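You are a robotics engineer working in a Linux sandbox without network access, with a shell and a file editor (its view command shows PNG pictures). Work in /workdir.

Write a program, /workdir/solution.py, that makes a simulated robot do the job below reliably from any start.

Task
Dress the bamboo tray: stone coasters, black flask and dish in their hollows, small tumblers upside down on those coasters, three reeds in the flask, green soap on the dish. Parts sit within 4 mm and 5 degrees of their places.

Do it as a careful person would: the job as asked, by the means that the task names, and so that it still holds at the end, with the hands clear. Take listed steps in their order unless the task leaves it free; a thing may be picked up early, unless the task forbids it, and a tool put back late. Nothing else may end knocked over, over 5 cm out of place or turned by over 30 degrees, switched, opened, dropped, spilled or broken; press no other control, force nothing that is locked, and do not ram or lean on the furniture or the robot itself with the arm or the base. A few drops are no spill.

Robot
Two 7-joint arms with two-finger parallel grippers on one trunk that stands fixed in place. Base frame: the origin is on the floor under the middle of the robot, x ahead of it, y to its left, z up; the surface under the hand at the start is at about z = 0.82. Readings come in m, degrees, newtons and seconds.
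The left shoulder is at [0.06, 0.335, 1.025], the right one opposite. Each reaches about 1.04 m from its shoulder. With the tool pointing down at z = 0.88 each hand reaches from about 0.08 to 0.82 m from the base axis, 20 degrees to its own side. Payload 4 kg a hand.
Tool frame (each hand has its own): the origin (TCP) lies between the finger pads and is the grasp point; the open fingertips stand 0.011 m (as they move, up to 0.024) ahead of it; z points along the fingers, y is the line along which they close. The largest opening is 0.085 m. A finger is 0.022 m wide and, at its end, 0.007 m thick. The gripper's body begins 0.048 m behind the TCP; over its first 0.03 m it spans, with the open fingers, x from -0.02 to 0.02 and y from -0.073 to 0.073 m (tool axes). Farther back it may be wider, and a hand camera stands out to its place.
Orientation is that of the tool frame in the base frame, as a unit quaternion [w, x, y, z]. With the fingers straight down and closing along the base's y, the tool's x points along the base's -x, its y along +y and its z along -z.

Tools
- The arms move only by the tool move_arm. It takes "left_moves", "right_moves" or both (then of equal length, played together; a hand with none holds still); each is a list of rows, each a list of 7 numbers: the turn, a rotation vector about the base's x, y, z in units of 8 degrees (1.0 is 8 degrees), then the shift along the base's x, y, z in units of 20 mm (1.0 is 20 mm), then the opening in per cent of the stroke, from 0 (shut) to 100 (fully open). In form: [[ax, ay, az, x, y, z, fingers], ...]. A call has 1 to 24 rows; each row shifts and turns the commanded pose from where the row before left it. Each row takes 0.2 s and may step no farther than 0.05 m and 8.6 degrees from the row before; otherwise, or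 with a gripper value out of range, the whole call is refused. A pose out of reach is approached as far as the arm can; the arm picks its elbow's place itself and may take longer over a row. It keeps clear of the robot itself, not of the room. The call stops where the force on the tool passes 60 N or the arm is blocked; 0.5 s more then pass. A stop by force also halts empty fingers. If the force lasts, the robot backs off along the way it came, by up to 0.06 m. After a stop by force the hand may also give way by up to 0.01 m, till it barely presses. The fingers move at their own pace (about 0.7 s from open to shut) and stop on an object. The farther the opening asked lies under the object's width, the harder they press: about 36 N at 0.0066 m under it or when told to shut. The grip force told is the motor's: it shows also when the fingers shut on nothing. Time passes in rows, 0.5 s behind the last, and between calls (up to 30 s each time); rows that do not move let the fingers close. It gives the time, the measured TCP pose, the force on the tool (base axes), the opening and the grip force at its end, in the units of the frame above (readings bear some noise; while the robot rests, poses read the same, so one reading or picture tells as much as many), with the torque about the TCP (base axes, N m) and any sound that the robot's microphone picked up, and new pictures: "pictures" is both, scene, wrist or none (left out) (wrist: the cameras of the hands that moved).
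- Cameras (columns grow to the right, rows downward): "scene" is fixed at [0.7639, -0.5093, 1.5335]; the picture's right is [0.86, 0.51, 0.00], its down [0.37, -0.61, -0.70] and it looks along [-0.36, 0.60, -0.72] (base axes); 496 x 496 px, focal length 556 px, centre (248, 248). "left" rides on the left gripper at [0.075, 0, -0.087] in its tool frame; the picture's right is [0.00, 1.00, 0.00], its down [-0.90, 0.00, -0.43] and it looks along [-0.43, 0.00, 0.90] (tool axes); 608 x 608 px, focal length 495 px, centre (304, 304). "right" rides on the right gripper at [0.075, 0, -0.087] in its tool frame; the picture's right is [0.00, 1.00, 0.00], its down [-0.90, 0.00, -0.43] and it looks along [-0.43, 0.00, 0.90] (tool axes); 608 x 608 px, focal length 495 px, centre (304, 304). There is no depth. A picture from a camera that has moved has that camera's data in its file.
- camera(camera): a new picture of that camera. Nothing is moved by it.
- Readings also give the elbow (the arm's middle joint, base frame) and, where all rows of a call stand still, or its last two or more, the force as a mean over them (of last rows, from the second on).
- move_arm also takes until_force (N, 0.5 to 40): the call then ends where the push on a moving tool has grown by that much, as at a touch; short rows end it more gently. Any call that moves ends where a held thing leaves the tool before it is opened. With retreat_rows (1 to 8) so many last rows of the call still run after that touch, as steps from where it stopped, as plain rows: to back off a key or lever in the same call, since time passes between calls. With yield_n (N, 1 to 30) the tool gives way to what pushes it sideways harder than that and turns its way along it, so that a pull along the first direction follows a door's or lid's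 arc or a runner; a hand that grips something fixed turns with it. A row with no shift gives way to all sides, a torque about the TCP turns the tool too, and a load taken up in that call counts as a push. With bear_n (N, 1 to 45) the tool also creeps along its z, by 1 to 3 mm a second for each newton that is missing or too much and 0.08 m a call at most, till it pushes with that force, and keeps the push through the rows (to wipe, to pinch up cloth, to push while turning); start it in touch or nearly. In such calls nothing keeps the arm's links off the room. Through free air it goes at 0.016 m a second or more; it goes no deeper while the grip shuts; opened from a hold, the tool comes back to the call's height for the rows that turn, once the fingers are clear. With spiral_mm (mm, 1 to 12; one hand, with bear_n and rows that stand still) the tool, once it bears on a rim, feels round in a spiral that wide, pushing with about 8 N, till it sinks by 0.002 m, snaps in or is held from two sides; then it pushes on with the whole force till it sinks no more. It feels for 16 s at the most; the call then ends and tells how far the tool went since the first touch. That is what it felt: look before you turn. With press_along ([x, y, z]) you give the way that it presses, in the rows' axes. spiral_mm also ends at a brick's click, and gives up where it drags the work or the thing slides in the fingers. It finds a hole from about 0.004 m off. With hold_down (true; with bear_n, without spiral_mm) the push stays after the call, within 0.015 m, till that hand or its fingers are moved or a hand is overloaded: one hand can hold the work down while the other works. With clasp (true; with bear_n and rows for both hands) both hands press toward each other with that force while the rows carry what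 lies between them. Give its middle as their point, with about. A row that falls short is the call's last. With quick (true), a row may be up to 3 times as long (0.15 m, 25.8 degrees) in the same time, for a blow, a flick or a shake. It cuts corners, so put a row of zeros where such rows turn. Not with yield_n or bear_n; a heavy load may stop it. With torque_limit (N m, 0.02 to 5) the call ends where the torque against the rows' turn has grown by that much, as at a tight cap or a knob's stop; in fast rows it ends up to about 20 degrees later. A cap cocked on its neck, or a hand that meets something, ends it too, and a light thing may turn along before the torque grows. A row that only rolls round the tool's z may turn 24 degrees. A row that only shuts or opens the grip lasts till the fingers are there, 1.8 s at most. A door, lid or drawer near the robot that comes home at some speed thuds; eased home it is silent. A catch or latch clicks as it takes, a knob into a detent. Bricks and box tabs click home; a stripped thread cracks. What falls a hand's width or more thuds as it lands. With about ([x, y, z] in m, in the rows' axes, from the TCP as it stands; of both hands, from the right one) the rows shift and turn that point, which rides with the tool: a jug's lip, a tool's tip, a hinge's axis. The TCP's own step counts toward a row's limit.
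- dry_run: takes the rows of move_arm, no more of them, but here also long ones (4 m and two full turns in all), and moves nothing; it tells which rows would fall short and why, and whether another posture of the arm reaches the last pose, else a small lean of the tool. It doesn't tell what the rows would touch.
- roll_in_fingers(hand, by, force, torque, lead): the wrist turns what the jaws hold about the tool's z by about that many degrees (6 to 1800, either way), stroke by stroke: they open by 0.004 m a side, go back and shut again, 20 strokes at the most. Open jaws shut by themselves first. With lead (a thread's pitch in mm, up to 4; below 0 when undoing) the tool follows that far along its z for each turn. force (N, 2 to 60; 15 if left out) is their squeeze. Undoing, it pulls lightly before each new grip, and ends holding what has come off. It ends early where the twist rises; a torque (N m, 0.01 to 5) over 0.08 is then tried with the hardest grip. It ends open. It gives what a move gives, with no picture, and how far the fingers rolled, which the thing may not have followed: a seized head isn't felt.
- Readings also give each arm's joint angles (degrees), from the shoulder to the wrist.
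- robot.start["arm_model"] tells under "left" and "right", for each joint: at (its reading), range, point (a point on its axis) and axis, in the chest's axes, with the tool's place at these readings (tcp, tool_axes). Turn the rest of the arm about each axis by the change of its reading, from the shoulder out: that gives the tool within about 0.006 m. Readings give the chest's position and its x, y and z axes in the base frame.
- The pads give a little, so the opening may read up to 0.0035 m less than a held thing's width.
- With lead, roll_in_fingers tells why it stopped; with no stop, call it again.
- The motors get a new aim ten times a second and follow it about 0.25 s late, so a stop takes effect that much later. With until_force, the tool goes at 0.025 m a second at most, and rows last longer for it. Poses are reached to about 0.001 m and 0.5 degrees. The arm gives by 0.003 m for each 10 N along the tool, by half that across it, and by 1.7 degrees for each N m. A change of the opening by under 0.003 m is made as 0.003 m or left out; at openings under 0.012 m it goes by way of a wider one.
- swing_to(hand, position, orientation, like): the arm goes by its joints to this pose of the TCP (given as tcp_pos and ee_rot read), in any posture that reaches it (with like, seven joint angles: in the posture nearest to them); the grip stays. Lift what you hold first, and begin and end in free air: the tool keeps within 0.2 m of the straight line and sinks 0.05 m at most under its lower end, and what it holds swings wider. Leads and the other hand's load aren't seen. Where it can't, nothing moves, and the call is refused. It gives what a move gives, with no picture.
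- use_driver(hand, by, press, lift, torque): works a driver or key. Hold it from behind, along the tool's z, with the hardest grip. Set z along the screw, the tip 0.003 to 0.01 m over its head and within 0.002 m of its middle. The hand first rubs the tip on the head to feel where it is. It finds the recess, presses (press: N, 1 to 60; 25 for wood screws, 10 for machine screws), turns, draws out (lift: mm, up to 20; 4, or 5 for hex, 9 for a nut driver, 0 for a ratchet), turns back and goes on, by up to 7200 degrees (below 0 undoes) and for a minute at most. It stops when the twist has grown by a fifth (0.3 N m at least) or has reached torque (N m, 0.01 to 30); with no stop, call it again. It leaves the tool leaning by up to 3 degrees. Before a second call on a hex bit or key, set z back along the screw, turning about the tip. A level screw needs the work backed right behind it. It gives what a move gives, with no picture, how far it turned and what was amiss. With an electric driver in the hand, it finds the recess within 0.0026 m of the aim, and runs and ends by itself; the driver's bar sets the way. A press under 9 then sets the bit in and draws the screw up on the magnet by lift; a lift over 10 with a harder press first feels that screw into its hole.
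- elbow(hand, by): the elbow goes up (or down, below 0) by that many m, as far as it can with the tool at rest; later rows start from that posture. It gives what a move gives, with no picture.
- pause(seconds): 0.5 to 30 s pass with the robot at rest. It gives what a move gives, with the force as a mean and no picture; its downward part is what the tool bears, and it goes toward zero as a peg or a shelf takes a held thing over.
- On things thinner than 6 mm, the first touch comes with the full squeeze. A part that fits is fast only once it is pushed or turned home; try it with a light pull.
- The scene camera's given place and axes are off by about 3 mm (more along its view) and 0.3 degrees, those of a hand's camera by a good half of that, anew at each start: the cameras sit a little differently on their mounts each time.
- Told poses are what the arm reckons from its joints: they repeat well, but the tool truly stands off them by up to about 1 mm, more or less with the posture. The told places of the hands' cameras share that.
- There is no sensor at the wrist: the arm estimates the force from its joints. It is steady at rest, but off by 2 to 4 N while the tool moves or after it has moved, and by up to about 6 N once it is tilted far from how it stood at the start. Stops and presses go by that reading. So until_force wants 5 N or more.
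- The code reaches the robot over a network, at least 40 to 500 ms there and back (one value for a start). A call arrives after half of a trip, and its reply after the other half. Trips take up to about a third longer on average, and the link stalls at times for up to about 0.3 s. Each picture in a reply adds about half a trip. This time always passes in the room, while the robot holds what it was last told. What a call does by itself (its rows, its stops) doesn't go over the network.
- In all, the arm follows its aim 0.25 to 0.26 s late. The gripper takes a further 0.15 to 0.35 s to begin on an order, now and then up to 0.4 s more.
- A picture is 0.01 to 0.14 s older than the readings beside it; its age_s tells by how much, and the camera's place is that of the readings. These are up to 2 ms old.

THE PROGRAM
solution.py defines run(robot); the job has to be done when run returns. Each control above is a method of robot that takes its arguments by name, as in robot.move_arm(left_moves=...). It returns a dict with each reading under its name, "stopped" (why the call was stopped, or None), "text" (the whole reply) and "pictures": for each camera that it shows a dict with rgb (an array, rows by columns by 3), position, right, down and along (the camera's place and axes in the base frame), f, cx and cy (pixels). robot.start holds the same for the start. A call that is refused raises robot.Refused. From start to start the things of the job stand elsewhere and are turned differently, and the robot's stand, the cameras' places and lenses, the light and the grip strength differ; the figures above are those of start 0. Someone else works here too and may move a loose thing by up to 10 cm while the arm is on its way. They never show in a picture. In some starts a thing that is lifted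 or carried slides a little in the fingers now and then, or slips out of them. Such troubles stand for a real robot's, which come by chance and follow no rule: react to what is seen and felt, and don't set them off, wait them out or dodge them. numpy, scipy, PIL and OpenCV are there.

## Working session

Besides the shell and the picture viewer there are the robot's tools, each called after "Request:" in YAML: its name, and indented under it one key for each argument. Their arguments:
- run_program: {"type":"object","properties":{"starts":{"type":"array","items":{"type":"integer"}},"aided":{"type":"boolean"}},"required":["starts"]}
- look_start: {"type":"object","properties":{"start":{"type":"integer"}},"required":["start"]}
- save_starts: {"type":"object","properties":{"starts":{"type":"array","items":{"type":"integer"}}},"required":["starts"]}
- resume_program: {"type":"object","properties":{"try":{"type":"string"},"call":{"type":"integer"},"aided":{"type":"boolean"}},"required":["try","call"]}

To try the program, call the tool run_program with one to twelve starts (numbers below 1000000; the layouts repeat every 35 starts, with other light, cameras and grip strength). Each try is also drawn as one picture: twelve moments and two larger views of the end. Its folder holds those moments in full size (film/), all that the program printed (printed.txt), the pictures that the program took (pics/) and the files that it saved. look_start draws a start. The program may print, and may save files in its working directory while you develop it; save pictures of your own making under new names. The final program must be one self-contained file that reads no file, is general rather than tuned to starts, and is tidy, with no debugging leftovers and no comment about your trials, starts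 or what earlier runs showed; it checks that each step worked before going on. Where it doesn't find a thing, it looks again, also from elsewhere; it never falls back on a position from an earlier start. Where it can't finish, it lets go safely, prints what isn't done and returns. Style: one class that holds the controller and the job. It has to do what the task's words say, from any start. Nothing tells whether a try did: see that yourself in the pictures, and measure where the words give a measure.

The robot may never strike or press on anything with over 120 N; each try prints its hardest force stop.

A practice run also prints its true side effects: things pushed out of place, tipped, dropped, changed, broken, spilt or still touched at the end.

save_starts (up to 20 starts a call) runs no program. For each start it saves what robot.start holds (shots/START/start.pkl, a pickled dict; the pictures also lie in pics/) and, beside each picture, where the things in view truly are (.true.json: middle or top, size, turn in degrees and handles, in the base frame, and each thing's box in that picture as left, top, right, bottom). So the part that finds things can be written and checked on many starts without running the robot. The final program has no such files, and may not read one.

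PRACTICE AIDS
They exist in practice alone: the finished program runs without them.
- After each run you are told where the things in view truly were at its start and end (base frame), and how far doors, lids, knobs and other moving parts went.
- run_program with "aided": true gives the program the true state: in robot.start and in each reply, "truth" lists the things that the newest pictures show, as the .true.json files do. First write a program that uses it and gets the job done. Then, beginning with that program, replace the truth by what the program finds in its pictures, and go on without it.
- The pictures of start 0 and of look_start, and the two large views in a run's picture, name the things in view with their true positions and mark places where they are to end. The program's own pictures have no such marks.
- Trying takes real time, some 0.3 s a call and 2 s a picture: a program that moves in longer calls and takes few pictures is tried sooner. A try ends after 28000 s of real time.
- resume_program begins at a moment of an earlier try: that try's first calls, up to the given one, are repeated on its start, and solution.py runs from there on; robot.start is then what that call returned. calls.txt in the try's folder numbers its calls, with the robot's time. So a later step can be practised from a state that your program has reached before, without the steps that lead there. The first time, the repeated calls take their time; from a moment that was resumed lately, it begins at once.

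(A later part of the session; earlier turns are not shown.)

```bash
cd /workdir/dev && cat p3_motion.py
```

```text
    def known(self):
        return [thing for thing in self.things if thing.is_known]

    def relocate(self, thing, pose):
        """Notes a thing's new pose; what it bears goes with it."""
        change = pose @ inverse(thing.pose)
        thing.pose = pose
        for other in self.things:
            if other.base is thing:
                self.relocate(other, change @ other.pose)

    def bases(self, thing):
        """The thing and all that it stands on."""
        return [] if thing is None else [thing] + self.bases(thing.base)

    # ------------------------------------------------------------ moving

    def note(self, reply):
        self.readings = reply
        self.tools = {hand: self.told_tool(hand) for hand in SIDES}
        for hand, grip in self.grips.items():
            self.relocate(grip.thing, self.tools[hand] @ grip.pose)

    def play(self, hand, rows, **options):
        """Sends rows of turn and shift with the hand's opening; tells whether all of them ran."""
        fingers = float(np.clip(100 * self.openings[hand] / STROKE, 0, 100))
        for first in range(0, len(rows), 24):
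            moves = [[*map(float, row), fingers] for row in rows[first:first + 24]]
            self.note(self.robot.move_arm(**{hand + "_moves": moves}, **options))
            if self.readings["stopped"]:
                return False
        return True

    def move(self, hand, *poses, pace=0.03, **options):
        """Moves a tool straight through poses at a pace per row; tells whether it got there."""
        rows = []
        for start, end in zip((self.tools[hand], *poses), poses):
            twist = twist_between(start, end)
            count = 1 + int(max(length(twist[:3]) / pace, np.degrees(length(twist[3:])) / 7))
            rows += [np.r_[np.degrees(twist[3:]) / 8, twist[:3] / 0.02] / count] * count
        if not self.play(hand, rows + [np.zeros(6)], **options):
            return False
        miss = twist_between(self.tools[hand], poses[-1])
        return length(miss[:3]) < 0.004 and np.degrees(length(miss[3:])) < 2

    def shift(self, hand, step, **options):
        return self.move(hand, frame(step) @ self.tools[hand], **options)

    def feel(self, hand, pose, pace=0.0015):
        """Moves a tool slowly and stops at a touch; tells whether the way was free."""
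        return self.move(hand, pose, pace=pace, until_force=6)

    def set_fingers(self, hand, opening):
        self.openings[hand] = opening
        self.play(hand, [np.zeros(6)] * 5)

    def is_gripping(self, hand, force=2):
        """Whether the fingers press on something other than each other."""
        return self.readings[hand + "_gripper_width"] > 0.002 and self.readings[hand + "_finger_force"] > force

    def look(self, hand):
        self.play(hand, [np.zeros(6)], pictures="wrist")
        return self.view(hand)

    def follow_route(self, hand, goal):
        route = self.route(hand, goal)
        return route is not None and self.move(hand, *route)

    def travel(self, hand, goal):
        """Takes a tool to a pose by a clear way, setting the arm's posture right if need be; tells whether it did."""
        if self.follow_route(hand, goal) and (hand in self.grips or not self.is_wound(hand)):
            return True
        if not self.readings["stopped"]:
            self.unwind(hand)
        return not self.readings["stopped"] and self.follow_route(hand, goal)

    def is_wound(self, hand):
        """Whether an upper arm has come to lean backward or a wrist to bend the other way; both cut the reach."""
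        joints = self.readings[hand + "_joint angles"]
        return joints[1] < min(self.posture(hand, self.tools[hand])[1], 0) - 12 or joints[5] < 0

    def unwind(self, hand):
        """Raises a hand and gives its arm the posture that the plans reckon with."""
        if not self.follow_route(hand, ready(hand)) and not self.readings["stopped"]:
            self.shift(hand, (ready(hand) - self.tools[hand])[2, 3] * UP)
        if not self.readings["stopped"] and self.tools[hand][2, 3] > 1.1:
            self.swing(hand, ready(hand))

    def swing(self, hand, goal):
        """Takes a tool to a pose high up by the arm's joints, elbow up, if the robot finds a way."""
        side, quaternion = SIDES[hand], np.roll(Rotation.from_matrix(goal[:3, :3]).as_quat(), 1)
        joints = np.multiply(self.posture(hand, goal)[:7], (-side, 1, 1, 1, side, 1, side))
        with suppress(self.robot.Refused):
            self.note(self.robot.swing_to(hand=hand, position=goal[:3, 3].tolist(), orientation=quaternion.tolist(),
                                          like=joints.tolist()))

    def park(self, hand):
        return length((self.tools[hand] - parked(hand))[:3, 3]) < 0.02 or self.travel(hand, parked(hand))

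    # ------------------------------------------------------------ planning

    @staticmethod
    def posture(hand, tools):
        """The joint angles for tool poses with the elbow straight up, then the wrist's span and its level part."""
        forward = tools[..., :3, 2]
        wrist = tools[..., :3, 3] - WRIST * forward - shoulder(hand)
        span, hinge = length(wrist)[..., None], unit(np.cross(UP, wrist))
        foot = (UPPER_ARM ** 2 - FOREARM ** 2 + span ** 2) / (2 * span)
        elbow = foot * unit(wrist) + np.sqrt(np.maximum(UPPER_ARM ** 2 - foot ** 2, 0)) * np.cross(unit(wrist), hinge)
        forearm = unit(wrist - elbow)
        bend = unit(np.cross(forearm, forward))
        heading = np.degrees(np.arctan2(wrist[..., 1], wrist[..., 0]))
        return np.stack([heading, angle(UP, elbow, hinge), 0 * heading, angle(elbow, forearm),
                         angle(hinge, bend, forearm), angle(forearm, forward),
                         angle(bend, -tools[..., :3, 1], forward), span[..., 0], length(wrist[..., :2])], -1)

    def strain(self, hand, tools):
        """How awkward tool poses are for an arm; at least BLOCKED where they are out of reach."""
        values, (least, low, high, most) = self.posture(hand, tools), POSTURE_BOUNDS.T
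        excess = np.maximum(np.maximum((low - values) / (low - least), (values - high) / (most - high)), 0)
        return np.where(excess < 1, excess ** 2 + 4 * excess ** 16, BLOCKED * excess).sum(-1)

    def crowding(self, tools, spheres, margin, extra=(), skipped=None, beneath=()):
        """How close a tool's spheres come to things at some poses; at least BLOCKED where they touch one."""
        points, radii = carried(tools, spheres[:, :3]), spheres[:, 3]

        def gaps(body):
            return (distance(body, points) - radii).min(-1)

        bodies = [(solid(frame(), (9, 9, COUNTER)), 0), *((body, 6) for body in extra)]
        bodies += [(self.body(thing, margin=0.0015 * (thing.kind == "reed")), 6 * (thing not in beneath))
                   for thing in self.known() if thing is not skipped and not self.holder(thing)]
        cost = sum(np.clip(1 - gaps(zone) / 0.01, 0, 3) for zone in self.unseen_zones)
        for body, weight in bodies:
            gap = gaps(body)
            cost = cost + np.where(gap < 0.0008, BLOCKED * (1.1 - 100 * gap), weight * np.exp(-np.abs(gap) / margin))
        return cost

    def spheres(self, hand):
        """Middles and radii of spheres that fill a hand and what it holds."""
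        spheres = hand_spheres(max(self.readings[hand + "_gripper_width"], self.openings[hand]))
        if hand not in self.grips:
            return spheres
        grip = self.grips[hand]
        half, radius = grip.thing.shape.half, min(*grip.thing.shape.half, 0.012)
        filling = product(*(np.linspace(radius - size, size - radius, int(size / radius + 0.9)) for size in half))
        filling = carried(grip.pose, np.add(list(filling), half[2] * UP))
        return np.vstack([spheres, np.c_[filling, np.full(len(filling), radius)]])

    def route(self, hand, goal):
        """The corners of a short way to a pose, or None. It is in reach and clear, or no worse than its start.

        A thing is carried low and away from the counter's edge where that can be done.
        """
        start, other, spheres = self.tools[hand], self.other(hand), self.spheres(hand)
        other_hand = hand_solids(self.tools[other], self.readings[other + "_gripper_width"])
        most_strain = max(1.1 * BLOCKED, 1.01 * self.strain(hand, start))
        most_crowding = max(BLOCKED, 1.01 * self.crowding(start, spheres, 0.01, other_hand))
        aside, options = unit(np.cross(UP, goal[:3, 3] - start[:3, 3])), []

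        def lifted(tool):
            inward = unit((shoulder(hand) - tool[:3, 3]) * (1, 1, 0))
            ways = [(0, 0), (0.06, 1), (0.12, 1), *product((0.04, 0.08, 0.13, 0.2), (0, 0.45))]
            steps = [rise * (UP + slant * inward) for rise, slant in ways] + [0.05 * (UP - 2 * tool[:3, 2])]
            return [frame(step) @ tool for step in steps]

        for first, last in product(lifted(start), lifted(goal)):
            halfway = twisted(first, twist_between(first, last) / 2)
            for middle in [ready(hand)] + [frame(detour * aside) @ halfway for detour in (0, 0.1, -0.1, 0.2, -0.2)]:
                corners = np.array([start, first, middle, last, goal])
                risk = (hand in self.grips) * (2.5 * corners[:, 2, 3].max() - 4 * corners[:, 0, 3].min())
                options.append((length(np.diff(corners[:, :3, 3], axis=0)).sum() + risk, corners))
        best, least = None, np.inf
        for way, corners in sorted(options, key=lambda option: option[0]):
            if way > least:
                break
            tools = np.vstack([way_between(*leg) for leg in zip(corners, corners[1:], (4, 16, 16, 4))])
            strain = self.strain(hand, tools).max()
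            if strain < most_strain and way + 0.05 * strain < least:
                crowding = self.crowding(tools, spheres, 0.01, other_hand)
                cost = way + 0.05 * strain + 0.3 * crowding[3:-4].max()
                if crowding.max() < most_crowding and cost < least:
                    best, least = corners, cost
        if best is None:
            return None
        return [end for start, end in zip(best, best[1:]) if not np.allclose(start, end)] or [goal]

    @staticmethod
    def other(hand):
        return "right" if hand == "left" else "left"

    @staticmethod
    def stance(thing, pose):
        """A frame in the middle of a thing whose z is most nearly up, and the half sizes along its axes."""
        axes, half = pose[:3, :3], thing.shape.half
        upward = int(np.argmax(np.abs(axes[2])))
        order = np.roll([0, 1, 2], 2 - upward)
        up, along = axes[:, upward] * np.sign(axes[2, upward]), axes[:, order[0]]
        if thing.shape.is_round and upward != 2:
            along, order = axes[:, 2], [2, 0, 1]
            up = unit(UP - along * along[2])
        return frame(carried(pose, half[2] * UP), np.c_[along, np.cross(up, along), up]), half[order]

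    def grasps(self, thing, pose):
        """Ways to take a thing from above.

        Each tells, in the tool's frame, the thing's pose, the middle of the pads' touch and the way out.
        """
        stance, half = self.stance(thing, pose)
        is_standing, is_tall = abs(pose[2, 2]) > 0.7, thing.kind in ("tumbler", "flask")
        # A tall thing that leaves a hard grip is flicked over by it, so it is squeezed no more than need be.
        squeezes = SQUEEZES if is_tall and pose[2, 2] > 0.7 else SQUEEZES[-1:]
        depth = thing.shape.grip if is_standing else min(2 * half[2] - 0.0003, half[2] + 0.011, 0.036)
        ways = product(range(0, 360, 15), [0]) if thing.shape.is_round and is_standing else product(
            range(0, 360, 90), (0, 0.25, -0.25, 0.5, -0.5, 0.75, -0.75))
        grasps = []
        for (heading, shift), lean in product(ways, LEANS):
            along, width = 2 * half[:2][::1 if heading % 180 == 0 else -1]
            if width < 0.078:
                tool = pointing((0, 0, 0), 0, lean)
                pad = carried(tool, PAD + (0, 0, fingertip(width)))
                touch = pad[pad[:, 2] < pad[:, 2].min() + depth].mean(0)
                cost = 3 * shift ** 2
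                if is_tall and is_standing:
                    # Pads that end off a tall thing's middle would push it over as they part from it.
                    touch[0] = pad[pad[:, 2] < pad[:, 2].min() + 0.003, 0].mean()
                    cost = (lean / 20) ** 2 + 12 * shift ** 2
                offset = frame((shift * along / 2 - touch[0], 0, half[2] - depth - pad[:, 2].min()))
                held = inverse(stance @ turn("z", heading) @ offset @ tool) @ pose
                if thing.kind in ("reed", "flask"):
                    # Seen end on, a tall thing hides its foot from the camera, and so how it leans in the fingers.
                    eye = (inverse(held) @ MOUNT)[:2, 3]
                    flank = length(np.maximum(np.abs(eye) - thing.shape.half[:2], 0)) * thing.shape.half[2]
                    cost += 8 * np.exp(-(flank / 0.0005) ** 2)
                grasps.append(Record(thing=thing, width=width, squeezes=squeezes, pose=held, cost=cost, misses=0,
                                     pivot=touch @ tool[:3, :3], way_out=UP @ tool[:3, :3]))
        return grasps

    def cruise(self, thing, pose):
        """How far above a pose a thing, or the hand that comes for it, is clear of all that is low."""
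        stance, half = self.stance(thing, pose)
        return max(CRUISE - (stance[2, 3] - half[2]), 0.02)

    def difficulty(self, hand, grasps, poses, gap, rise, beneath):
        """For each grasp and each pose of its thing, how awkward and how tight it is with the fingers ajar."""
        tools = np.array(poses) @ inverse(np.array([grasp.pose for grasp in grasps]))[:, None]
        lean = np.degrees(np.arctan2(tools[..., 2, 0], -tools[..., 2, 2]))
        cost = self.strain(hand, tools) + self.strain(hand, raised(tools, rise)) + ((lean - 20) / 30) ** 2
        cost[(np.abs(tools[..., 2, 1]) > 0.25) | (np.abs(lean - 25) > 55)] = BLOCKED
        widths = np.array([grasp.width for grasp in grasps])
        for width in set(widths):
            chosen = (cost < BLOCKED) & (widths == width)[:, None]
            if chosen.any():
                cost[chosen] += self.crowding(tools[chosen], hand_spheres(min(width + gap, STROKE)), 0.004,
                                              skipped=grasps[0].thing, beneath=beneath)
        return cost

    def take_costs(self, hand, thing, grasps):
        rise = max(CRUISE - self.stance(thing, thing.pose)[0][2, 3], self.cruise(thing, thing.pose))
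        costs = self.difficulty(hand, grasps, [thing.pose], TAKE_GAP, rise, self.bases(thing.base))[:, 0]
        for missed in (grasp for missed_hand, grasp in thing.misses if missed_hand == hand):
            costs += [1 + 2 * (np.linalg.norm(grasp.pose - missed.pose) < 0.6) for grasp in grasps]
        return costs + [grasp.cost for grasp in grasps]

    def put_costs(self, hand, grasps, seat):
        """For each grasp, the cost of the best way to put its thing on a seat, and the thing's spin there."""
        thing = grasps[0].thing
        spins = np.arange(0, 360, max(thing.shape.repeat, 15))
        poses = [self.seat_pose(seat, spin, 0.001) for spin in spins]
        costs = self.difficulty(hand, grasps, poses, PUT_GAP, self.cruise(thing, poses[0]), self.bases(seat.base))
        return costs.min(1), spins[costs.argmin(1)]

    def righting_costs(self, hand, thing, grasps):
        """For each grasp, the cost of standing a thing up on the spot if it lies; at most that of a detour."""
        spot = frame(self.body(thing).pose[:3, 3] * (1, 1, 0))
        poses = [spot @ turn("z", yaw) @ rest for yaw, rest in product(range(0, 360, 30), self.rest_poses(thing))
                 if abs(rest[2, 2]) > 0.7 > abs(thing.pose[2, 2])]
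        return np.minimum(self.difficulty(hand, grasps, poses, PUT_GAP, 0.05, ()).min(1), DETOUR) if poses else 0

    @staticmethod
    def seat_pose(seat, spin=0.0, rise=0.0):
        """A thing's pose on a seat, spun about its axis and drawn out of the seat."""
        pose = seat.pose if seat.base is None else seat.base.pose @ seat.pose
        outward = pose[:3, 2] if pose[2, 2] > 0.7 else UP
        return frame(rise * outward) @ pose @ turn("z", spin)

    def needs_passing(self, thing):
        """Whether a thing has to change hands: it is the wrong way up, or a reed that lies or is held crosswise."""
        if thing.kind == "reed":
            hand = self.holder(thing)
            return abs((self.grips[hand] if hand else thing).pose[2, 2]) < 0.48
        return thing.pose[:3, 2] @ self.seat_pose(thing.seat)[:3, 2] < -0.7

    def has_room(self, thing):
        """Whether a hand can get at a thing's seat."""
        grasps = self.grasps(thing, self.seat_pose(thing.seat))
        return any(self.put_costs(hand, grasps, thing.seat)[0].min() < BLOCKED for hand in SIDES)

    def plan_pass(self, giver, grasp):
        """The cost of the best handover that turns a thing over, the giver's pose for it and the taker's grasp."""
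        taker, thing = self.other(giver), grasp.thing
        regrasps = self.grasps(thing, self.seat_pose(thing.seat))
        offsets = grasp.pose @ inverse(np.array([regrasp.pose for regrasp in regrasps]))
        costs = self.put_costs(taker, regrasps, thing.seat)[0]
        for index, regrasp in enumerate(regrasps):
            points = hand_spheres(regrasp.width + TAKE_GAP)
            gap = min((distance(body, carried(offsets[index], points[:, :3])) - points[:, 3]).min()
                      for body in hand_solids(np.eye(4), grasp.width + PUT_GAP))
            costs[index] += regrasp.cost if gap > 0.002 else BLOCKED
        # The hands meet just short of the tray, well in from the counter's edge, with the thing on its side.
        bearings = [tilt @ pointing((0, 0, 0), 0, 20)
                    for tilt in (turn("x", -90 * SIDES[giver]), turn("z", 90), turn("z", -90))]
        meetings = np.array([frame((self.things[0].pose[0, 3] - 0.1, y, z)) @ turn("z", yaw) @ bearing
                             for y, z, yaw, bearing in product((-0.06, 0, 0.06), (1.09, 1.13), (-15, 0, 15), bearings)])
        tools = meetings[:, None] @ offsets
        costs = costs + self.strain(giver, meetings)[:, None] + self.strain(taker, tools)
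        costs += 4 * (1 - np.abs(tools[..., 2, 1])) + 2 * (tools[..., 0, 0] < 0)
        meeting, index = np.unravel_index(costs.argmin(), costs.shape)
        return costs.min(), meetings[meeting], regrasps[index]

    def plan_take(self, thing):
        """The cost of the best way to take a thing for its seat, the hand and the grasp.

        A grasp that doesn't lead to the seat is a last resort: the thing is then set down on the way.
        """
        grasps, plans = self.grasps(thing, thing.pose), [(BLOCKED, None, None)]
        for hand in SIDES:
            costs = self.take_costs(hand, thing, grasps)
            usable, costs = [grasp for grasp, cost in zip(grasps, costs) if cost < BLOCKED], costs[costs < BLOCKED]
            if usable:
                onward = (self.plan_pass(hand, usable[costs.argmin()])[0] if self.needs_passing(thing)
                          else self.put_costs(hand, usable, thing.seat)[0])
                costs = costs + np.minimum(onward, thing.detour + self.righting_costs(hand, thing, usable))
                plans.append((costs.min(), hand, usable[costs.argmin()]))
        return min(plans, key=lambda plan: plan[0])

    def rest_poses(self, thing, level=0.0):
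        """The ways in which a thing can stay on a level above the counter, each over the origin."""
        poses = []
        for rest in thing.shape.rests[thing.kind == "reed":]:
            stance, half = self.stance(thing, rest)
            poses.append(frame((COUNTER + level + half[2]) * UP - stance[:3, 3]) @ rest)
        return poses

    def spare_seat(self, hand):
        """The free place from which the thing in a hand is best taken anew, or None."""
        grip = self.grips[hand]
        thing, held = grip.thing, grip.thing.pose
        others = [self.body(other) for other in self.known() if other is not thing]
        seats = [Record(base=None, pose=frame((*spot, 0)) @ turn("z", yaw) @ rest, depth=0.0)
                 for spot, yaw, rest in product(self.spots, range(0, 360, 30), self.rest_poses(thing))
                 if (yaw < thing.shape.repeat or rest[2, 2] ** 2 < 0.5)
                 and all(distance(body, np.r_[spot, COUNTER]) > length(thing.shape.half) for body in others)]
        seats += [thing.home] if thing.home else []
        best, least = None, BLOCKED
        for cost, seat in sorted(((self.put_costs(hand, [grip], seat)[0][0], seat) for seat in seats),
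                                 key=lambda option: option[0])[:40]:
            if cost < least:
                thing.pose = self.seat_pose(seat)
                cost += min(self.plan_take(thing)[0], thing.detour + 2 * DETOUR)
            if cost < least:
                best, least = seat, cost
        thing.pose = held
        return best
```

```bash
cd /workdir/dev && cat p4_job.py
```

```text
    # ------------------------------------------------------------ finding things

    def add(self, kind, home=None):
        """Notes a thing of the job; one with a home is taken to stand there.

        number: keeps the records of two things from being equal. base: what it stands on.
        is_known: its pose is roughly known. is_sure: nothing speaks against that pose.
        is_level: its height and lean follow from what it rests on. is_handled: it may have fallen.
        misses: the hands and grasps that have failed to take it where it is now.
        detour: the cost of setting it down on the way, which grows each time that this is done.
        """
        thing = Record(number=len(self.things), kind=kind, shape=SHAPES[kind], pose=np.eye(4), base=None, home=home,
                       seat=None, is_known=False, is_sure=False, is_level=True, is_handled=False, misses=[],
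                       detour=DETOUR)
        self.things.append(thing)
        if home:
            self.note_seated(thing, home)
        return thing

    def note_seated(self, thing, seat, spin=0.0):
        self.relocate(thing, self.seat_pose(seat, spin))
        thing.base, thing.is_known, thing.is_sure, thing.is_level = seat.base, True, True, True

    def note_found(self, thing, place):
        is_reversed = thing.shape.repeat == 180 and place.pose[:3, 0] @ thing.pose[:3, 0] < 0
        self.relocate(thing, place.pose @ turn("z", 180 * is_reversed))
        thing.is_known, thing.is_sure, thing.is_level = True, place.merit > thing.shape.proof + 0.1, place.is_level

    @staticmethod
    def seat_on(base, pose, depth=0.0, needs=None):
        """A seat at a pose on a base's top, sunk into it by a depth. It may need another thing in its place first."""
        return Record(base=base, pose=frame(2 * base.shape.half[2] * UP) @ pose @ frame(-depth * UP), depth=depth,
                      needs=needs)

    def scan(self, heading=0):
        """Pictures of the whole counter, taken with both hands."""
        views = []
        for hand, side in SIDES.items():
            for x, y in ((0.44, 0.39), (0.44, 0.13), (0.6, 0.13), (0.6, 0.39)):
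                if self.travel(hand, pointing((x, side * y, 1.16), side * heading, 28)):
                    views.append(self.look(hand))
            self.park(hand)
        return views

    def survey(self):
        """Finds the things on the counter; tells whether the tray and the reeds' stand are among them."""
        views = [self.view(hand) for hand in SIDES]
        for hand, side in SIDES.items():
            self.swing(hand, pointing((0.44, side * 0.39, 1.16), 0, 28))
        views += self.scan()
        for hand in SIDES:
            self.calibrate(hand, [view for view in views if view.hand == hand])
        for kind in ("tray", "stand", "coaster", "coaster", "flask", "dish", "soap", "tumbler", "tumbler"):
            thing = self.add(kind)
            for place in self.search(thing, views, *WORKSPACE)[:1]:
                self.note_found(thing, place)
        tray, stand, *loose = self.things
        for x in STAND_HOLES:
            self.add("reed", self.seat_on(stand, frame((x, 0, 0)), STAND_DEPTH))
        if not (self.locate(stand) and self.locate(tray)):
            return False
        x, y = tray.pose[:2, 3]
        self.unseen_zones = [solid(frame((x + 0.5 + behind, y, COUNTER)), (0.5, 2, height))
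                             for behind, height in ((0.06, 0.08), (0.125, 0.2), (0.2, 1))]
        self.spots = [thing.pose[:2, 3] for thing in loose if self.locate(thing)]
        return True

    def search(self, thing, views, low, high):
        """The places where the views show a thing, between two corners of the counter, the likeliest first.

        One that has been handled may also lie on its side, on the tray or against something.
        """
        others = [other for other in self.known() if thing not in self.bases(other)]
        thing.is_known, thing.base, places = False, None, []
        for level in (0, 0.014, 0.024) if thing.is_handled else (0,):
            flat = [other for other in others if 2 * other.shape.half[2] < level + 0.002]
            masks = [self.body(other) for other in others if other not in flat]
            for rest in self.rest_poses(thing, level)[:None if thing.is_handled else 1]:
                for guess in self.sightings(thing, rest, views, low, high, masks):
                    if not level or self.gap(thing, guess, flat) < 0.016:
                        places += self.try_out(thing, guess, views, others)
        places.sort(key=lambda place: -place.merit)
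        return [place for rank, place in enumerate(places)
                if all(length((place.pose - better.pose)[:3, 3]) > 0.015 for better in places[:rank])]

    def try_out(self, thing, guess, views, others):
        """The places near a guess at which the thing can be. One that few of the views show has less merit."""
        gap, places = self.gap(thing, guess, others), []
        may_lean = thing.is_handled and gap < 0.016
        if gap < (-0.012 if may_lean else -0.002):
            return places
        for lean in (0, 6) if may_lean else (0,):
            pose, support = self.fit(thing, views, (2, 2, lean / 2, lean, lean, 2),
                                     frame(self.body(thing, guess).pose[:3, 3]), guess)
            if (support > 0.78 * thing.shape.proof and self.gap(thing, pose, others) > -0.002
                    and self.has_tint(thing, pose, views)):
                is_usual = pose[2, 2] > 0.9 and not thing.shape.is_clear
                witnesses = sum(self.visible(view, self.filling(thing, pose), view.blockers).mean() for view in views)
                merit = support + 0.06 * is_usual - lean / 100 - 0.3 / (witnesses + 0.1)
                places.append(Record(merit=merit, pose=pose, is_level=not lean))
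        return places

    def track(self, thing, views):
        """Measures a thing afresh, and first what it stands on; tells whether all are about where they were.

        What is known to stand on the counter also gauges the height of the hand that looks at it.
        """
        if not self.track_base(thing.base, views):
            return False
        is_gauge = thing.is_level and thing.base is None and thing.kind != "reed" and len(views) == 1
        if thing.kind == "reed" and thing.base is not None:
            mouth = thing.base.pose[2, 3] + 2 * thing.base.shape.half[2] - thing.pose[2, 3]
            pose, support = self.fit_leaning(thing, views, (0.4, 0.4, 0.7, 0.5, 0.5, 0),
                                             frame(carried(thing.pose, mouth * UP)),
                                             product((0, -1.3, 1.3, -2.6, 2.6), repeat=2))
        else:
            lean = 0 if thing.is_level else 2
            pose, support = self.fit(thing, views, (2.5, 2.5, 1.5 if lean or is_gauge else 0.5, lean, lean, 2),
                                     frame(self.body(thing).pose[:3, 3]))
        is_toppled = abs(pose[2, 2]) < 0.9 and thing.kind != "reed"
        thing.is_sure = support > thing.shape.proof + 0.08 * is_toppled
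        if thing.is_sure and is_gauge:
            self.correct_height(views[0], 0.6 * (thing.pose - pose)[2, 3])
        if thing.is_sure:
            self.relocate(thing, raised(pose, thing.is_level * (thing.pose - pose)[2, 3]))
        return thing.is_sure

    def track_base(self, base, views):
        """Tracks what a thing stands on. If the fingers mostly hide it, it only goes along with its own base."""
        if base is None:
            return True
        top = carried(base.pose, (self.scatter[:, :3] * (0.5, 0.5, 0) + 2 * UP) * base.shape.half)
        is_hidden = all(self.visible(view, top, view.blockers).mean() < 0.6 for view in views)
        return self.track(base.base if is_hidden and base.base else base, views)

    def correct_height(self, view, error):
        """Takes the hand that gave a view to be so much higher than it was thought to be."""
        error = np.clip(self.height_errors[view.hand] + error, -0.005, 0.005) - self.height_errors[view.hand]
        self.height_errors[view.hand] += error
        view.tool, view.pose = raised(view.tool, error), raised(view.pose, error)
        self.note(self.readings)

    def confirm(self, thing, views):
        """Tells whether the views show a thing about where it was, by its edges and its colour."""
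        thing.is_sure = bool(views) and self.track(thing, views) and self.has_tint(thing, thing.pose, views)
        return thing.is_sure

    def look_down(self, point, height, aside=0.0):
        """A list with the picture of a point that the handier arm takes from above, or an empty one."""
        options = []
        for hand, heading, rise in product(SIDES, (-60, -30, 0, 30, 60), (0, 0.04, 0.08)):
            tool = frame(point) @ turn("z", heading) @ pointing((-0.3 * (height + rise), aside, height + rise), 0, 28)
            cost = self.strain(hand, tool) + self.crowding(tool, hand_spheres(STROKE), 0.01)
            cost += length(self.tools[hand][:3, 3] - point) + abs(heading) / 600 + 5 * rise + 20 * (hand in self.grips)
            options.append((cost, hand, tool))
        cost, hand, tool = min(options, key=lambda option: option[0])
        if hand not in self.grips:
            self.openings[hand] = STROKE
        return [self.look(hand)] if cost < BLOCKED and self.park(self.other(hand)) and self.travel(hand, tool) else []

    def inspect(self, thing):
        """Takes a close look at a thing, then if need be one from farther aside; tells whether it is there.

        One that may have fallen has to show from two sides.
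        """
        middle = self.body(thing).pose[:3, 3]
        height = max(CRUISE + 0.06 - middle[2], 0.14)
        for asides in [(0.04, -0.04) if thing.is_handled else (0,), (0.09, -0.09)]:
            if self.confirm(thing, [view for aside in asides for view in self.look_down(middle, height, aside)]):
                return True
        return False

    def find(self, thing):
        """Looks for a thing: near its last place, then twice all over the counter."""
        last, thing.misses = np.r_[self.body(thing).pose[:2, 3], COUNTER], []
        seats = [seat for seat in (thing.home, thing.is_handled and thing.seat)
                 if seat and length(self.seat_pose(seat)[:2, 3] - last[:2]) < 0.06]
        for heading, least in ((None, 0.3), (0, 0.22), (-25, 0.22)):
            thing.is_known = False
            if heading is None:
                views = self.look_down(last, 0.28, 0.05) + self.look_down(last, 0.28, -0.05)
                corners = last[:2] - 0.2, last[:2] + 0.2
            else:
                views, corners = self.scan(heading), WORKSPACE
            if not views:
                continue
            for seat in seats:
                self.note_seated(thing, seat)
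                if self.confirm(thing, views) and self.inspect(thing):
                    return True
            for place in self.search(thing, views, *corners)[:3]:
                if place.merit > least:
                    self.note_found(thing, place)
                    if self.inspect(thing):
                        return True
        thing.is_known = thing.is_sure = False
        return False

    def locate(self, thing):
        """Makes sure where a thing is, and what it stands on; tells whether that is known now."""
        if thing.base is not None and not self.locate(thing.base):
            return False
        return thing.is_sure or (thing.is_known and self.inspect(thing)) or self.find(thing)

    def check_grip(self, hand, views):
        """Measures how a thing sits in a hand. An earlier picture helps to tell it from what lies behind."""
        grip, thing, view = self.grips[hand], self.grips[hand].thing, views[-1]
        if thing.kind == "reed":
            # A reed may be as bright as the tray, but it is never as yellow.
            images, spread = [100 * (view.image[..., [2] * 3] + 8) / (view.image[..., [0] * 3] + 8)], (1, 0.3, 1.5)
        else:
            images, spread = [other.image for other in views[-2:]] * (len(views) > 1), (2.5, 0.5, 2.5)
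        views = [view] + [Record(**{**vars(view), "image": image}) for image in images]
        pivot, proof = view.tool @ frame(grip.pivot), thing.shape.proof
        pose, support = self.fit_leaning(thing, views, (*spread, 0.6, 0.8, 0.6), pivot, product([0], range(-6, 7, 2)))
        if support < proof + 0.17:
            leans = product((0, -10, 10), range(-32, 33, 8))
            cocked, cocked_support = self.fit_leaning(thing, views, (3, 1.5, 4, 4, 4, 2), pivot, leans)
            if cocked_support > max(support + 0.1, proof):
                pose, support = cocked, cocked_support
        if support > proof - 0.1:
            grip.pose = inverse(view.tool) @ pose
            self.relocate(thing, pose)

    def misfit(self, thing):
        """How far a thing is from its seat; under 1 if it sits well."""
        shape, seat = thing.shape, self.seat_pose(thing.seat)
        offset = (self.body(thing).pose - self.body(thing, seat).pose)[:3, 3]
        yaw = 0 if shape.is_round else 90 - abs(90 - angle(thing.pose[:3, 0], seat[:3, 0]))
        return max(length(offset) / 0.0026, angle(thing.pose[:3, 2], seat[:3, 2]) / 3.5, yaw / 3.5)

    def is_seated(self, thing):
        return thing.is_sure and not self.holder(thing) and self.misfit(thing) < 1

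    # ------------------------------------------------------------ handling things

    def pick(self, hand, grasp):
        """Takes a thing and lifts it; tells whether it is in the hand."""
        thing = grasp.thing
        stance, half = self.stance(thing, thing.pose)
        planned, top = stance[:3, 3], stance[2, 3] + half[2]
        pads = carried(thing.pose @ inverse(grasp.pose), PAD + (0, 0, fingertip(grasp.width)))
        low = top + 0.008 - pads[:, 2].min()
        high = low + max(CRUISE - top, 0.03)
        self.openings[hand] = min(grasp.width + TAKE_GAP, STROKE)
        if not self.park(self.other(hand)):
            return False
        for step, rise in ((self.travel, high), (self.move, low)):
            if not step(hand, raised(thing.pose @ inverse(grasp.pose), rise)):
                return False
            if not self.confirm(thing, [self.look(hand)]) or length(self.body(thing).pose[:3, 3] - planned) > 0.008:
                self.shift(hand, (high - rise) * UP)
                return False
        tool = thing.pose @ inverse(grasp.pose)
        if self.move(hand, raised(tool, low)):
            self.feel(hand, tool, 0.004)
            if length((self.tools[hand] - tool)[:3, 3]) < 0.004:
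                self.close(hand, grasp)
        outward = thing.pose[:3, 2] if thing.kind == "reed" and thing.base is not None else UP
        thing.is_sure = hand in self.grips
        if thing.is_sure:
            thing.base, thing.is_handled = None, True
        self.shift(hand, self.cruise(thing, thing.pose) * outward, pace=0.015)
        return self.still_holds(hand)

    def close(self, hand, grasp):
        """Shuts a hand till it grips a thing well, and opens it again if it finds something else or nothing."""
        for squeeze in grasp.squeezes:
            self.set_fingers(hand, grasp.width - squeeze)
            if self.is_gripping(hand, 12):
                break
        if self.is_gripping(hand, 5) and -0.008 < self.readings[hand + "_gripper_width"] - grasp.width < 0.004:
            self.grips[hand] = Record(**vars(grasp))
        else:
            self.set_fingers(hand, min(grasp.width + TAKE_GAP, STROKE))

    def release(self, hand):
        self.set_fingers(hand, min(self.grips.pop(hand).width + PUT_GAP, STROKE))

    def still_holds(self, hand):
        """Whether a hand has its thing. One that has slipped out counts as lost."""
        if hand in self.grips and not self.is_gripping(hand):
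            thing = self.grips.pop(hand).thing
            thing.is_known = thing.is_sure = self.holder(thing) is not None
        return hand in self.grips

    def pass_over(self, giver, meeting):
        """Turns the thing in a hand on its side and gives it to the other hand."""
        taker, grip = self.other(giver), self.grips[giver]
        if not self.travel(giver, meeting):
            return
        self.check_grip(giver, [self.look(giver)])
        thing, (cost, meeting, regrasp) = grip.thing, self.plan_pass(giver, grip)
        if cost >= BLOCKED or not self.travel(giver, meeting):
            return
        self.openings[taker] = min(regrasp.width + TAKE_GAP + 0.006, STROKE)

        def before(gap):
            return thing.pose @ inverse(regrasp.pose) @ frame(gap * regrasp.way_out)

        for step, gap in ((self.travel, 0.09), (self.move, 0.035)):
            if not (self.still_holds(giver) and step(taker, before(gap))):
                break
            view = self.look(taker)
            view.blockers += hand_solids(self.tools[giver], self.readings[giver + "_gripper_width"])
            pose, support = self.fit(thing, [view], (2, 2, 2, 1.5, 1.5, 1.5), frame(self.body(thing).pose[:3, 3]))
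            if support > thing.shape.proof + 0.1:
                grip.pose, thing.pose = inverse(self.tools[giver]) @ pose, pose
            else:
                self.check_grip(giver, [self.look(giver)])
        else:
            if self.move(taker, before(0.035)) and self.feel(taker, before(0), 0.004):
                self.close(taker, regrasp)
        leaver, way_out = (giver, grip.way_out) if taker in self.grips else (taker, regrasp.way_out)
        if leaver == giver and self.still_holds(giver):
            self.release(giver)
        self.move(leaver, self.tools[leaver] @ frame(0.08 * way_out))
        self.park(leaver)

    def put(self, hand, seat):
        """Sets the thing in a hand on a seat, and lets go if it touches down deep enough to be in it.

        After misses it aims a little off, in the direction in which things slide in the fingers.
        """
        grip = self.grips[hand]
        thing, spin, views = grip.thing, self.put_costs(hand, [grip], seat)[1][0], []
        forward = unit((self.seat_pose(seat, spin) @ inverse(grip.pose))[:3, 0] * (1, 1, 0))
        nudge = frame(NUDGES[grip.misses % len(NUDGES)] * forward)
        tolerance = (0.0017 + seat.depth / 10 if seat.depth else 0.005) + 0.0003 * grip.misses
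        grip.misses += 1

        def aim(rise):
            return nudge @ self.seat_pose(seat, spin, rise)

        def above(rise):
            return aim(rise) @ inverse(grip.pose)

        def way_to(rise):
            return (aim(rise) - thing.pose)[:3, 3]

        def measure(is_grip_seen=thing.kind != "reed"):
            views.append(self.look(hand))
            if self.still_holds(hand) and is_grip_seen:
                self.check_grip(hand, views)
            return hand in self.grips and self.track_base(seat.base, views[-1:])

        high, low = self.cruise(thing, self.seat_pose(seat)), seat.depth + 0.008
        if not self.park(self.other(hand)):
            return
        if thing.kind == "reed" and seat.base is not None:
            # A reed's foot shows well against the bare tray in front of the flask, but not against the flask.
            tray = self.things[0].pose
            backdrop = carried(tray, (FLASK_HOLLOW, -0.034 * np.sign(tray[0, 1]), 2 * SHAPES["tray"].half[2]))
            behind = on_level((above(high) @ MOUNT)[:3, 3], aim(high)[:3, 3], backdrop[2])
            if self.travel(hand, frame(backdrop - behind) @ above(high)):
                measure(True)
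        if not (self.still_holds(hand) and self.travel(hand, above(high)) and measure()):
            return
        if self.move(hand, above(low)) and measure() and self.move(hand, above(low)):
            for _ in range(3):
                if length(way_to(low)[:2]) > 0.0005 and self.still_holds(hand):
                    self.shift(hand, way_to(low))
            if self.still_holds(hand):
                self.feel(hand, frame(way_to(-0.007)) @ self.tools[hand])
        if self.still_holds(hand) and -0.0045 < -way_to(0)[2] < tolerance:
            self.release(hand)
            self.note_seated(thing, seat, spin)
            self.shift(hand, max(high - seat.depth, 0.07) * UP, pace=0.015)
            self.confirm(thing, [self.look(hand)])
        elif hand in self.grips:
            self.shift(hand, way_to(high), pace=0.015)

    def set_aside(self, hand):
        """Frees a hand: at a free place if it can, else on whatever it feels beneath."""
        seat = self.spare_seat(hand)
        for _ in range(3):
            if seat is not None and self.still_holds(hand):
                self.put(hand, seat)
        if self.still_holds(hand):
            thing = self.grips[hand].thing
            stance, half = self.stance(thing, thing.pose)
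            self.feel(hand, raised(self.tools[hand], COUNTER - 0.01 + half[2] - stance[2, 3]), 0.004)
            if self.readings["stopped"]:
                self.release(hand)
                thing.is_known = thing.is_sure = False
            self.shift(hand, 0.1 * UP)

    # ------------------------------------------------------------ the job

    def advance(self, thing):
        """Takes the next step that brings a thing nearer to its seat; tells whether there was one."""
        hand = self.holder(thing)
        if hand is None:
            cost, hand, grasp = self.plan_take(thing)
            if hand is None or (cost > thing.detour and not self.has_room(thing)):
                return False
            thing.misses = [] if self.pick(hand, grasp) else thing.misses + [(hand, grasp)]
        elif self.needs_passing(thing) and (plan := self.plan_pass(hand, self.grips[hand]))[0] < BLOCKED:
            self.pass_over(hand, plan[1])
        elif self.put_costs(hand, [self.grips[hand]], thing.seat)[0][0] < thing.detour:
            self.put(hand, thing.seat)
        else:
            self.set_aside(hand)
            thing.detour += DETOUR / 2
        for hand in SIDES:
            self.still_holds(hand)
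        return True

    def settle(self, thing):
        """Brings a thing to its seat, whatever becomes of it on the way."""
        for steps_left in range(12, -1, -1):
            if not (self.locate(thing) and self.locate(thing.seat.base)) or self.is_seated(thing):
                break
            if not (steps_left and self.advance(thing)):
                break
        if self.holder(thing):
            self.set_aside(self.holder(thing))

    def assign(self, kind, seat):
        """Gives a seat to the nearest spare thing of a kind."""
        spare = [thing for thing in self.things if thing.kind == kind and thing.seat is None]
        thing = min(spare, key=lambda thing: length((thing.pose - self.seat_pose(seat))[:3, 3]))
        thing.seat = seat
        return thing

    def parts(self):
        """The parts with their seats, in the order of the task."""
        tray, seat = self.things[0], self.seat_on
        coasters = [self.assign("coaster", seat(tray, frame((x, 0, 0)), TRAY_DEPTH)) for x in COASTER_HOLLOWS]
        flask = self.assign("flask", seat(tray, frame((FLASK_HOLLOW, 0, 0)), TRAY_DEPTH))
        dish = self.assign("dish", seat(tray, frame((DISH_HOLLOW, 0, 0)), TRAY_DEPTH))
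        height = 2 * (SHAPES["coaster"].half[2] + SHAPES["tumbler"].half[2]) - TRAY_DEPTH
        tumblers = [self.assign("tumbler", seat(tray, frame((x, 0, height)) @ turn("x", 180), needs=coaster))
                    for x, coaster in zip(COASTER_HOLLOWS, coasters)]
        reeds = [self.assign("reed", seat(flask, frame((x, 0, 0)) @ turn("y", lean), FLASK_DEPTH, flask))
                 for x, lean in FLASK_HOLES]
        soap = self.assign("soap", seat(dish, np.eye(4), DISH_DEPTH, dish))
        return [*coasters, flask, dish, *tumblers, *reeds, soap]

    def review(self, parts):
        """Looks the tray over; what doesn't seem to sit well is left in doubt. Coasters show by their tumblers."""
        tray = self.things[0]
        views = [view for x in (-0.085, 0.085) for view in self.look_down(carried(tray.pose, (x, 0, 0.05)), 0.22)]
        for thing in parts:
            if views and thing.kind != "coaster" and self.is_seated(thing):
                thing.is_sure = self.confirm(thing, views) and self.misfit(thing) < 1

    def dress(self):
        """Does the job and tells what remains undone."""
        if not self.survey():
            return ["the tray and the reeds weren't both found"]
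        parts = self.parts()
        for _ in range(3):
            for thing in parts:
                are_hands_free = all(grip.thing is thing for grip in self.grips.values())
                if are_hands_free and (thing.seat.needs is None or self.is_seated(thing.seat.needs)):
                    self.settle(thing)
            self.review(parts)
            if all(map(self.is_seated, parts)):
                break
        return [f"a {thing.kind} isn't seen to be in its place" for thing in parts if not self.is_seated(thing)]

    def work(self):
        """Does the job, and ends with the hands empty and clear."""
        try:
            undone = self.dress()
        except self.robot.Refused as refusal:
            undone = [f"the robot refused a move ({refusal})"]
        with suppress(self.robot.Refused):
            for hand in SIDES:
                if self.still_holds(hand):
                    self.set_aside(hand)
                self.park(hand)
        print("Not done: " + "; ".join(undone) + "." if undone else "The tray is dressed.")


def run(robot):
    TrayDresser(robot).work()
```

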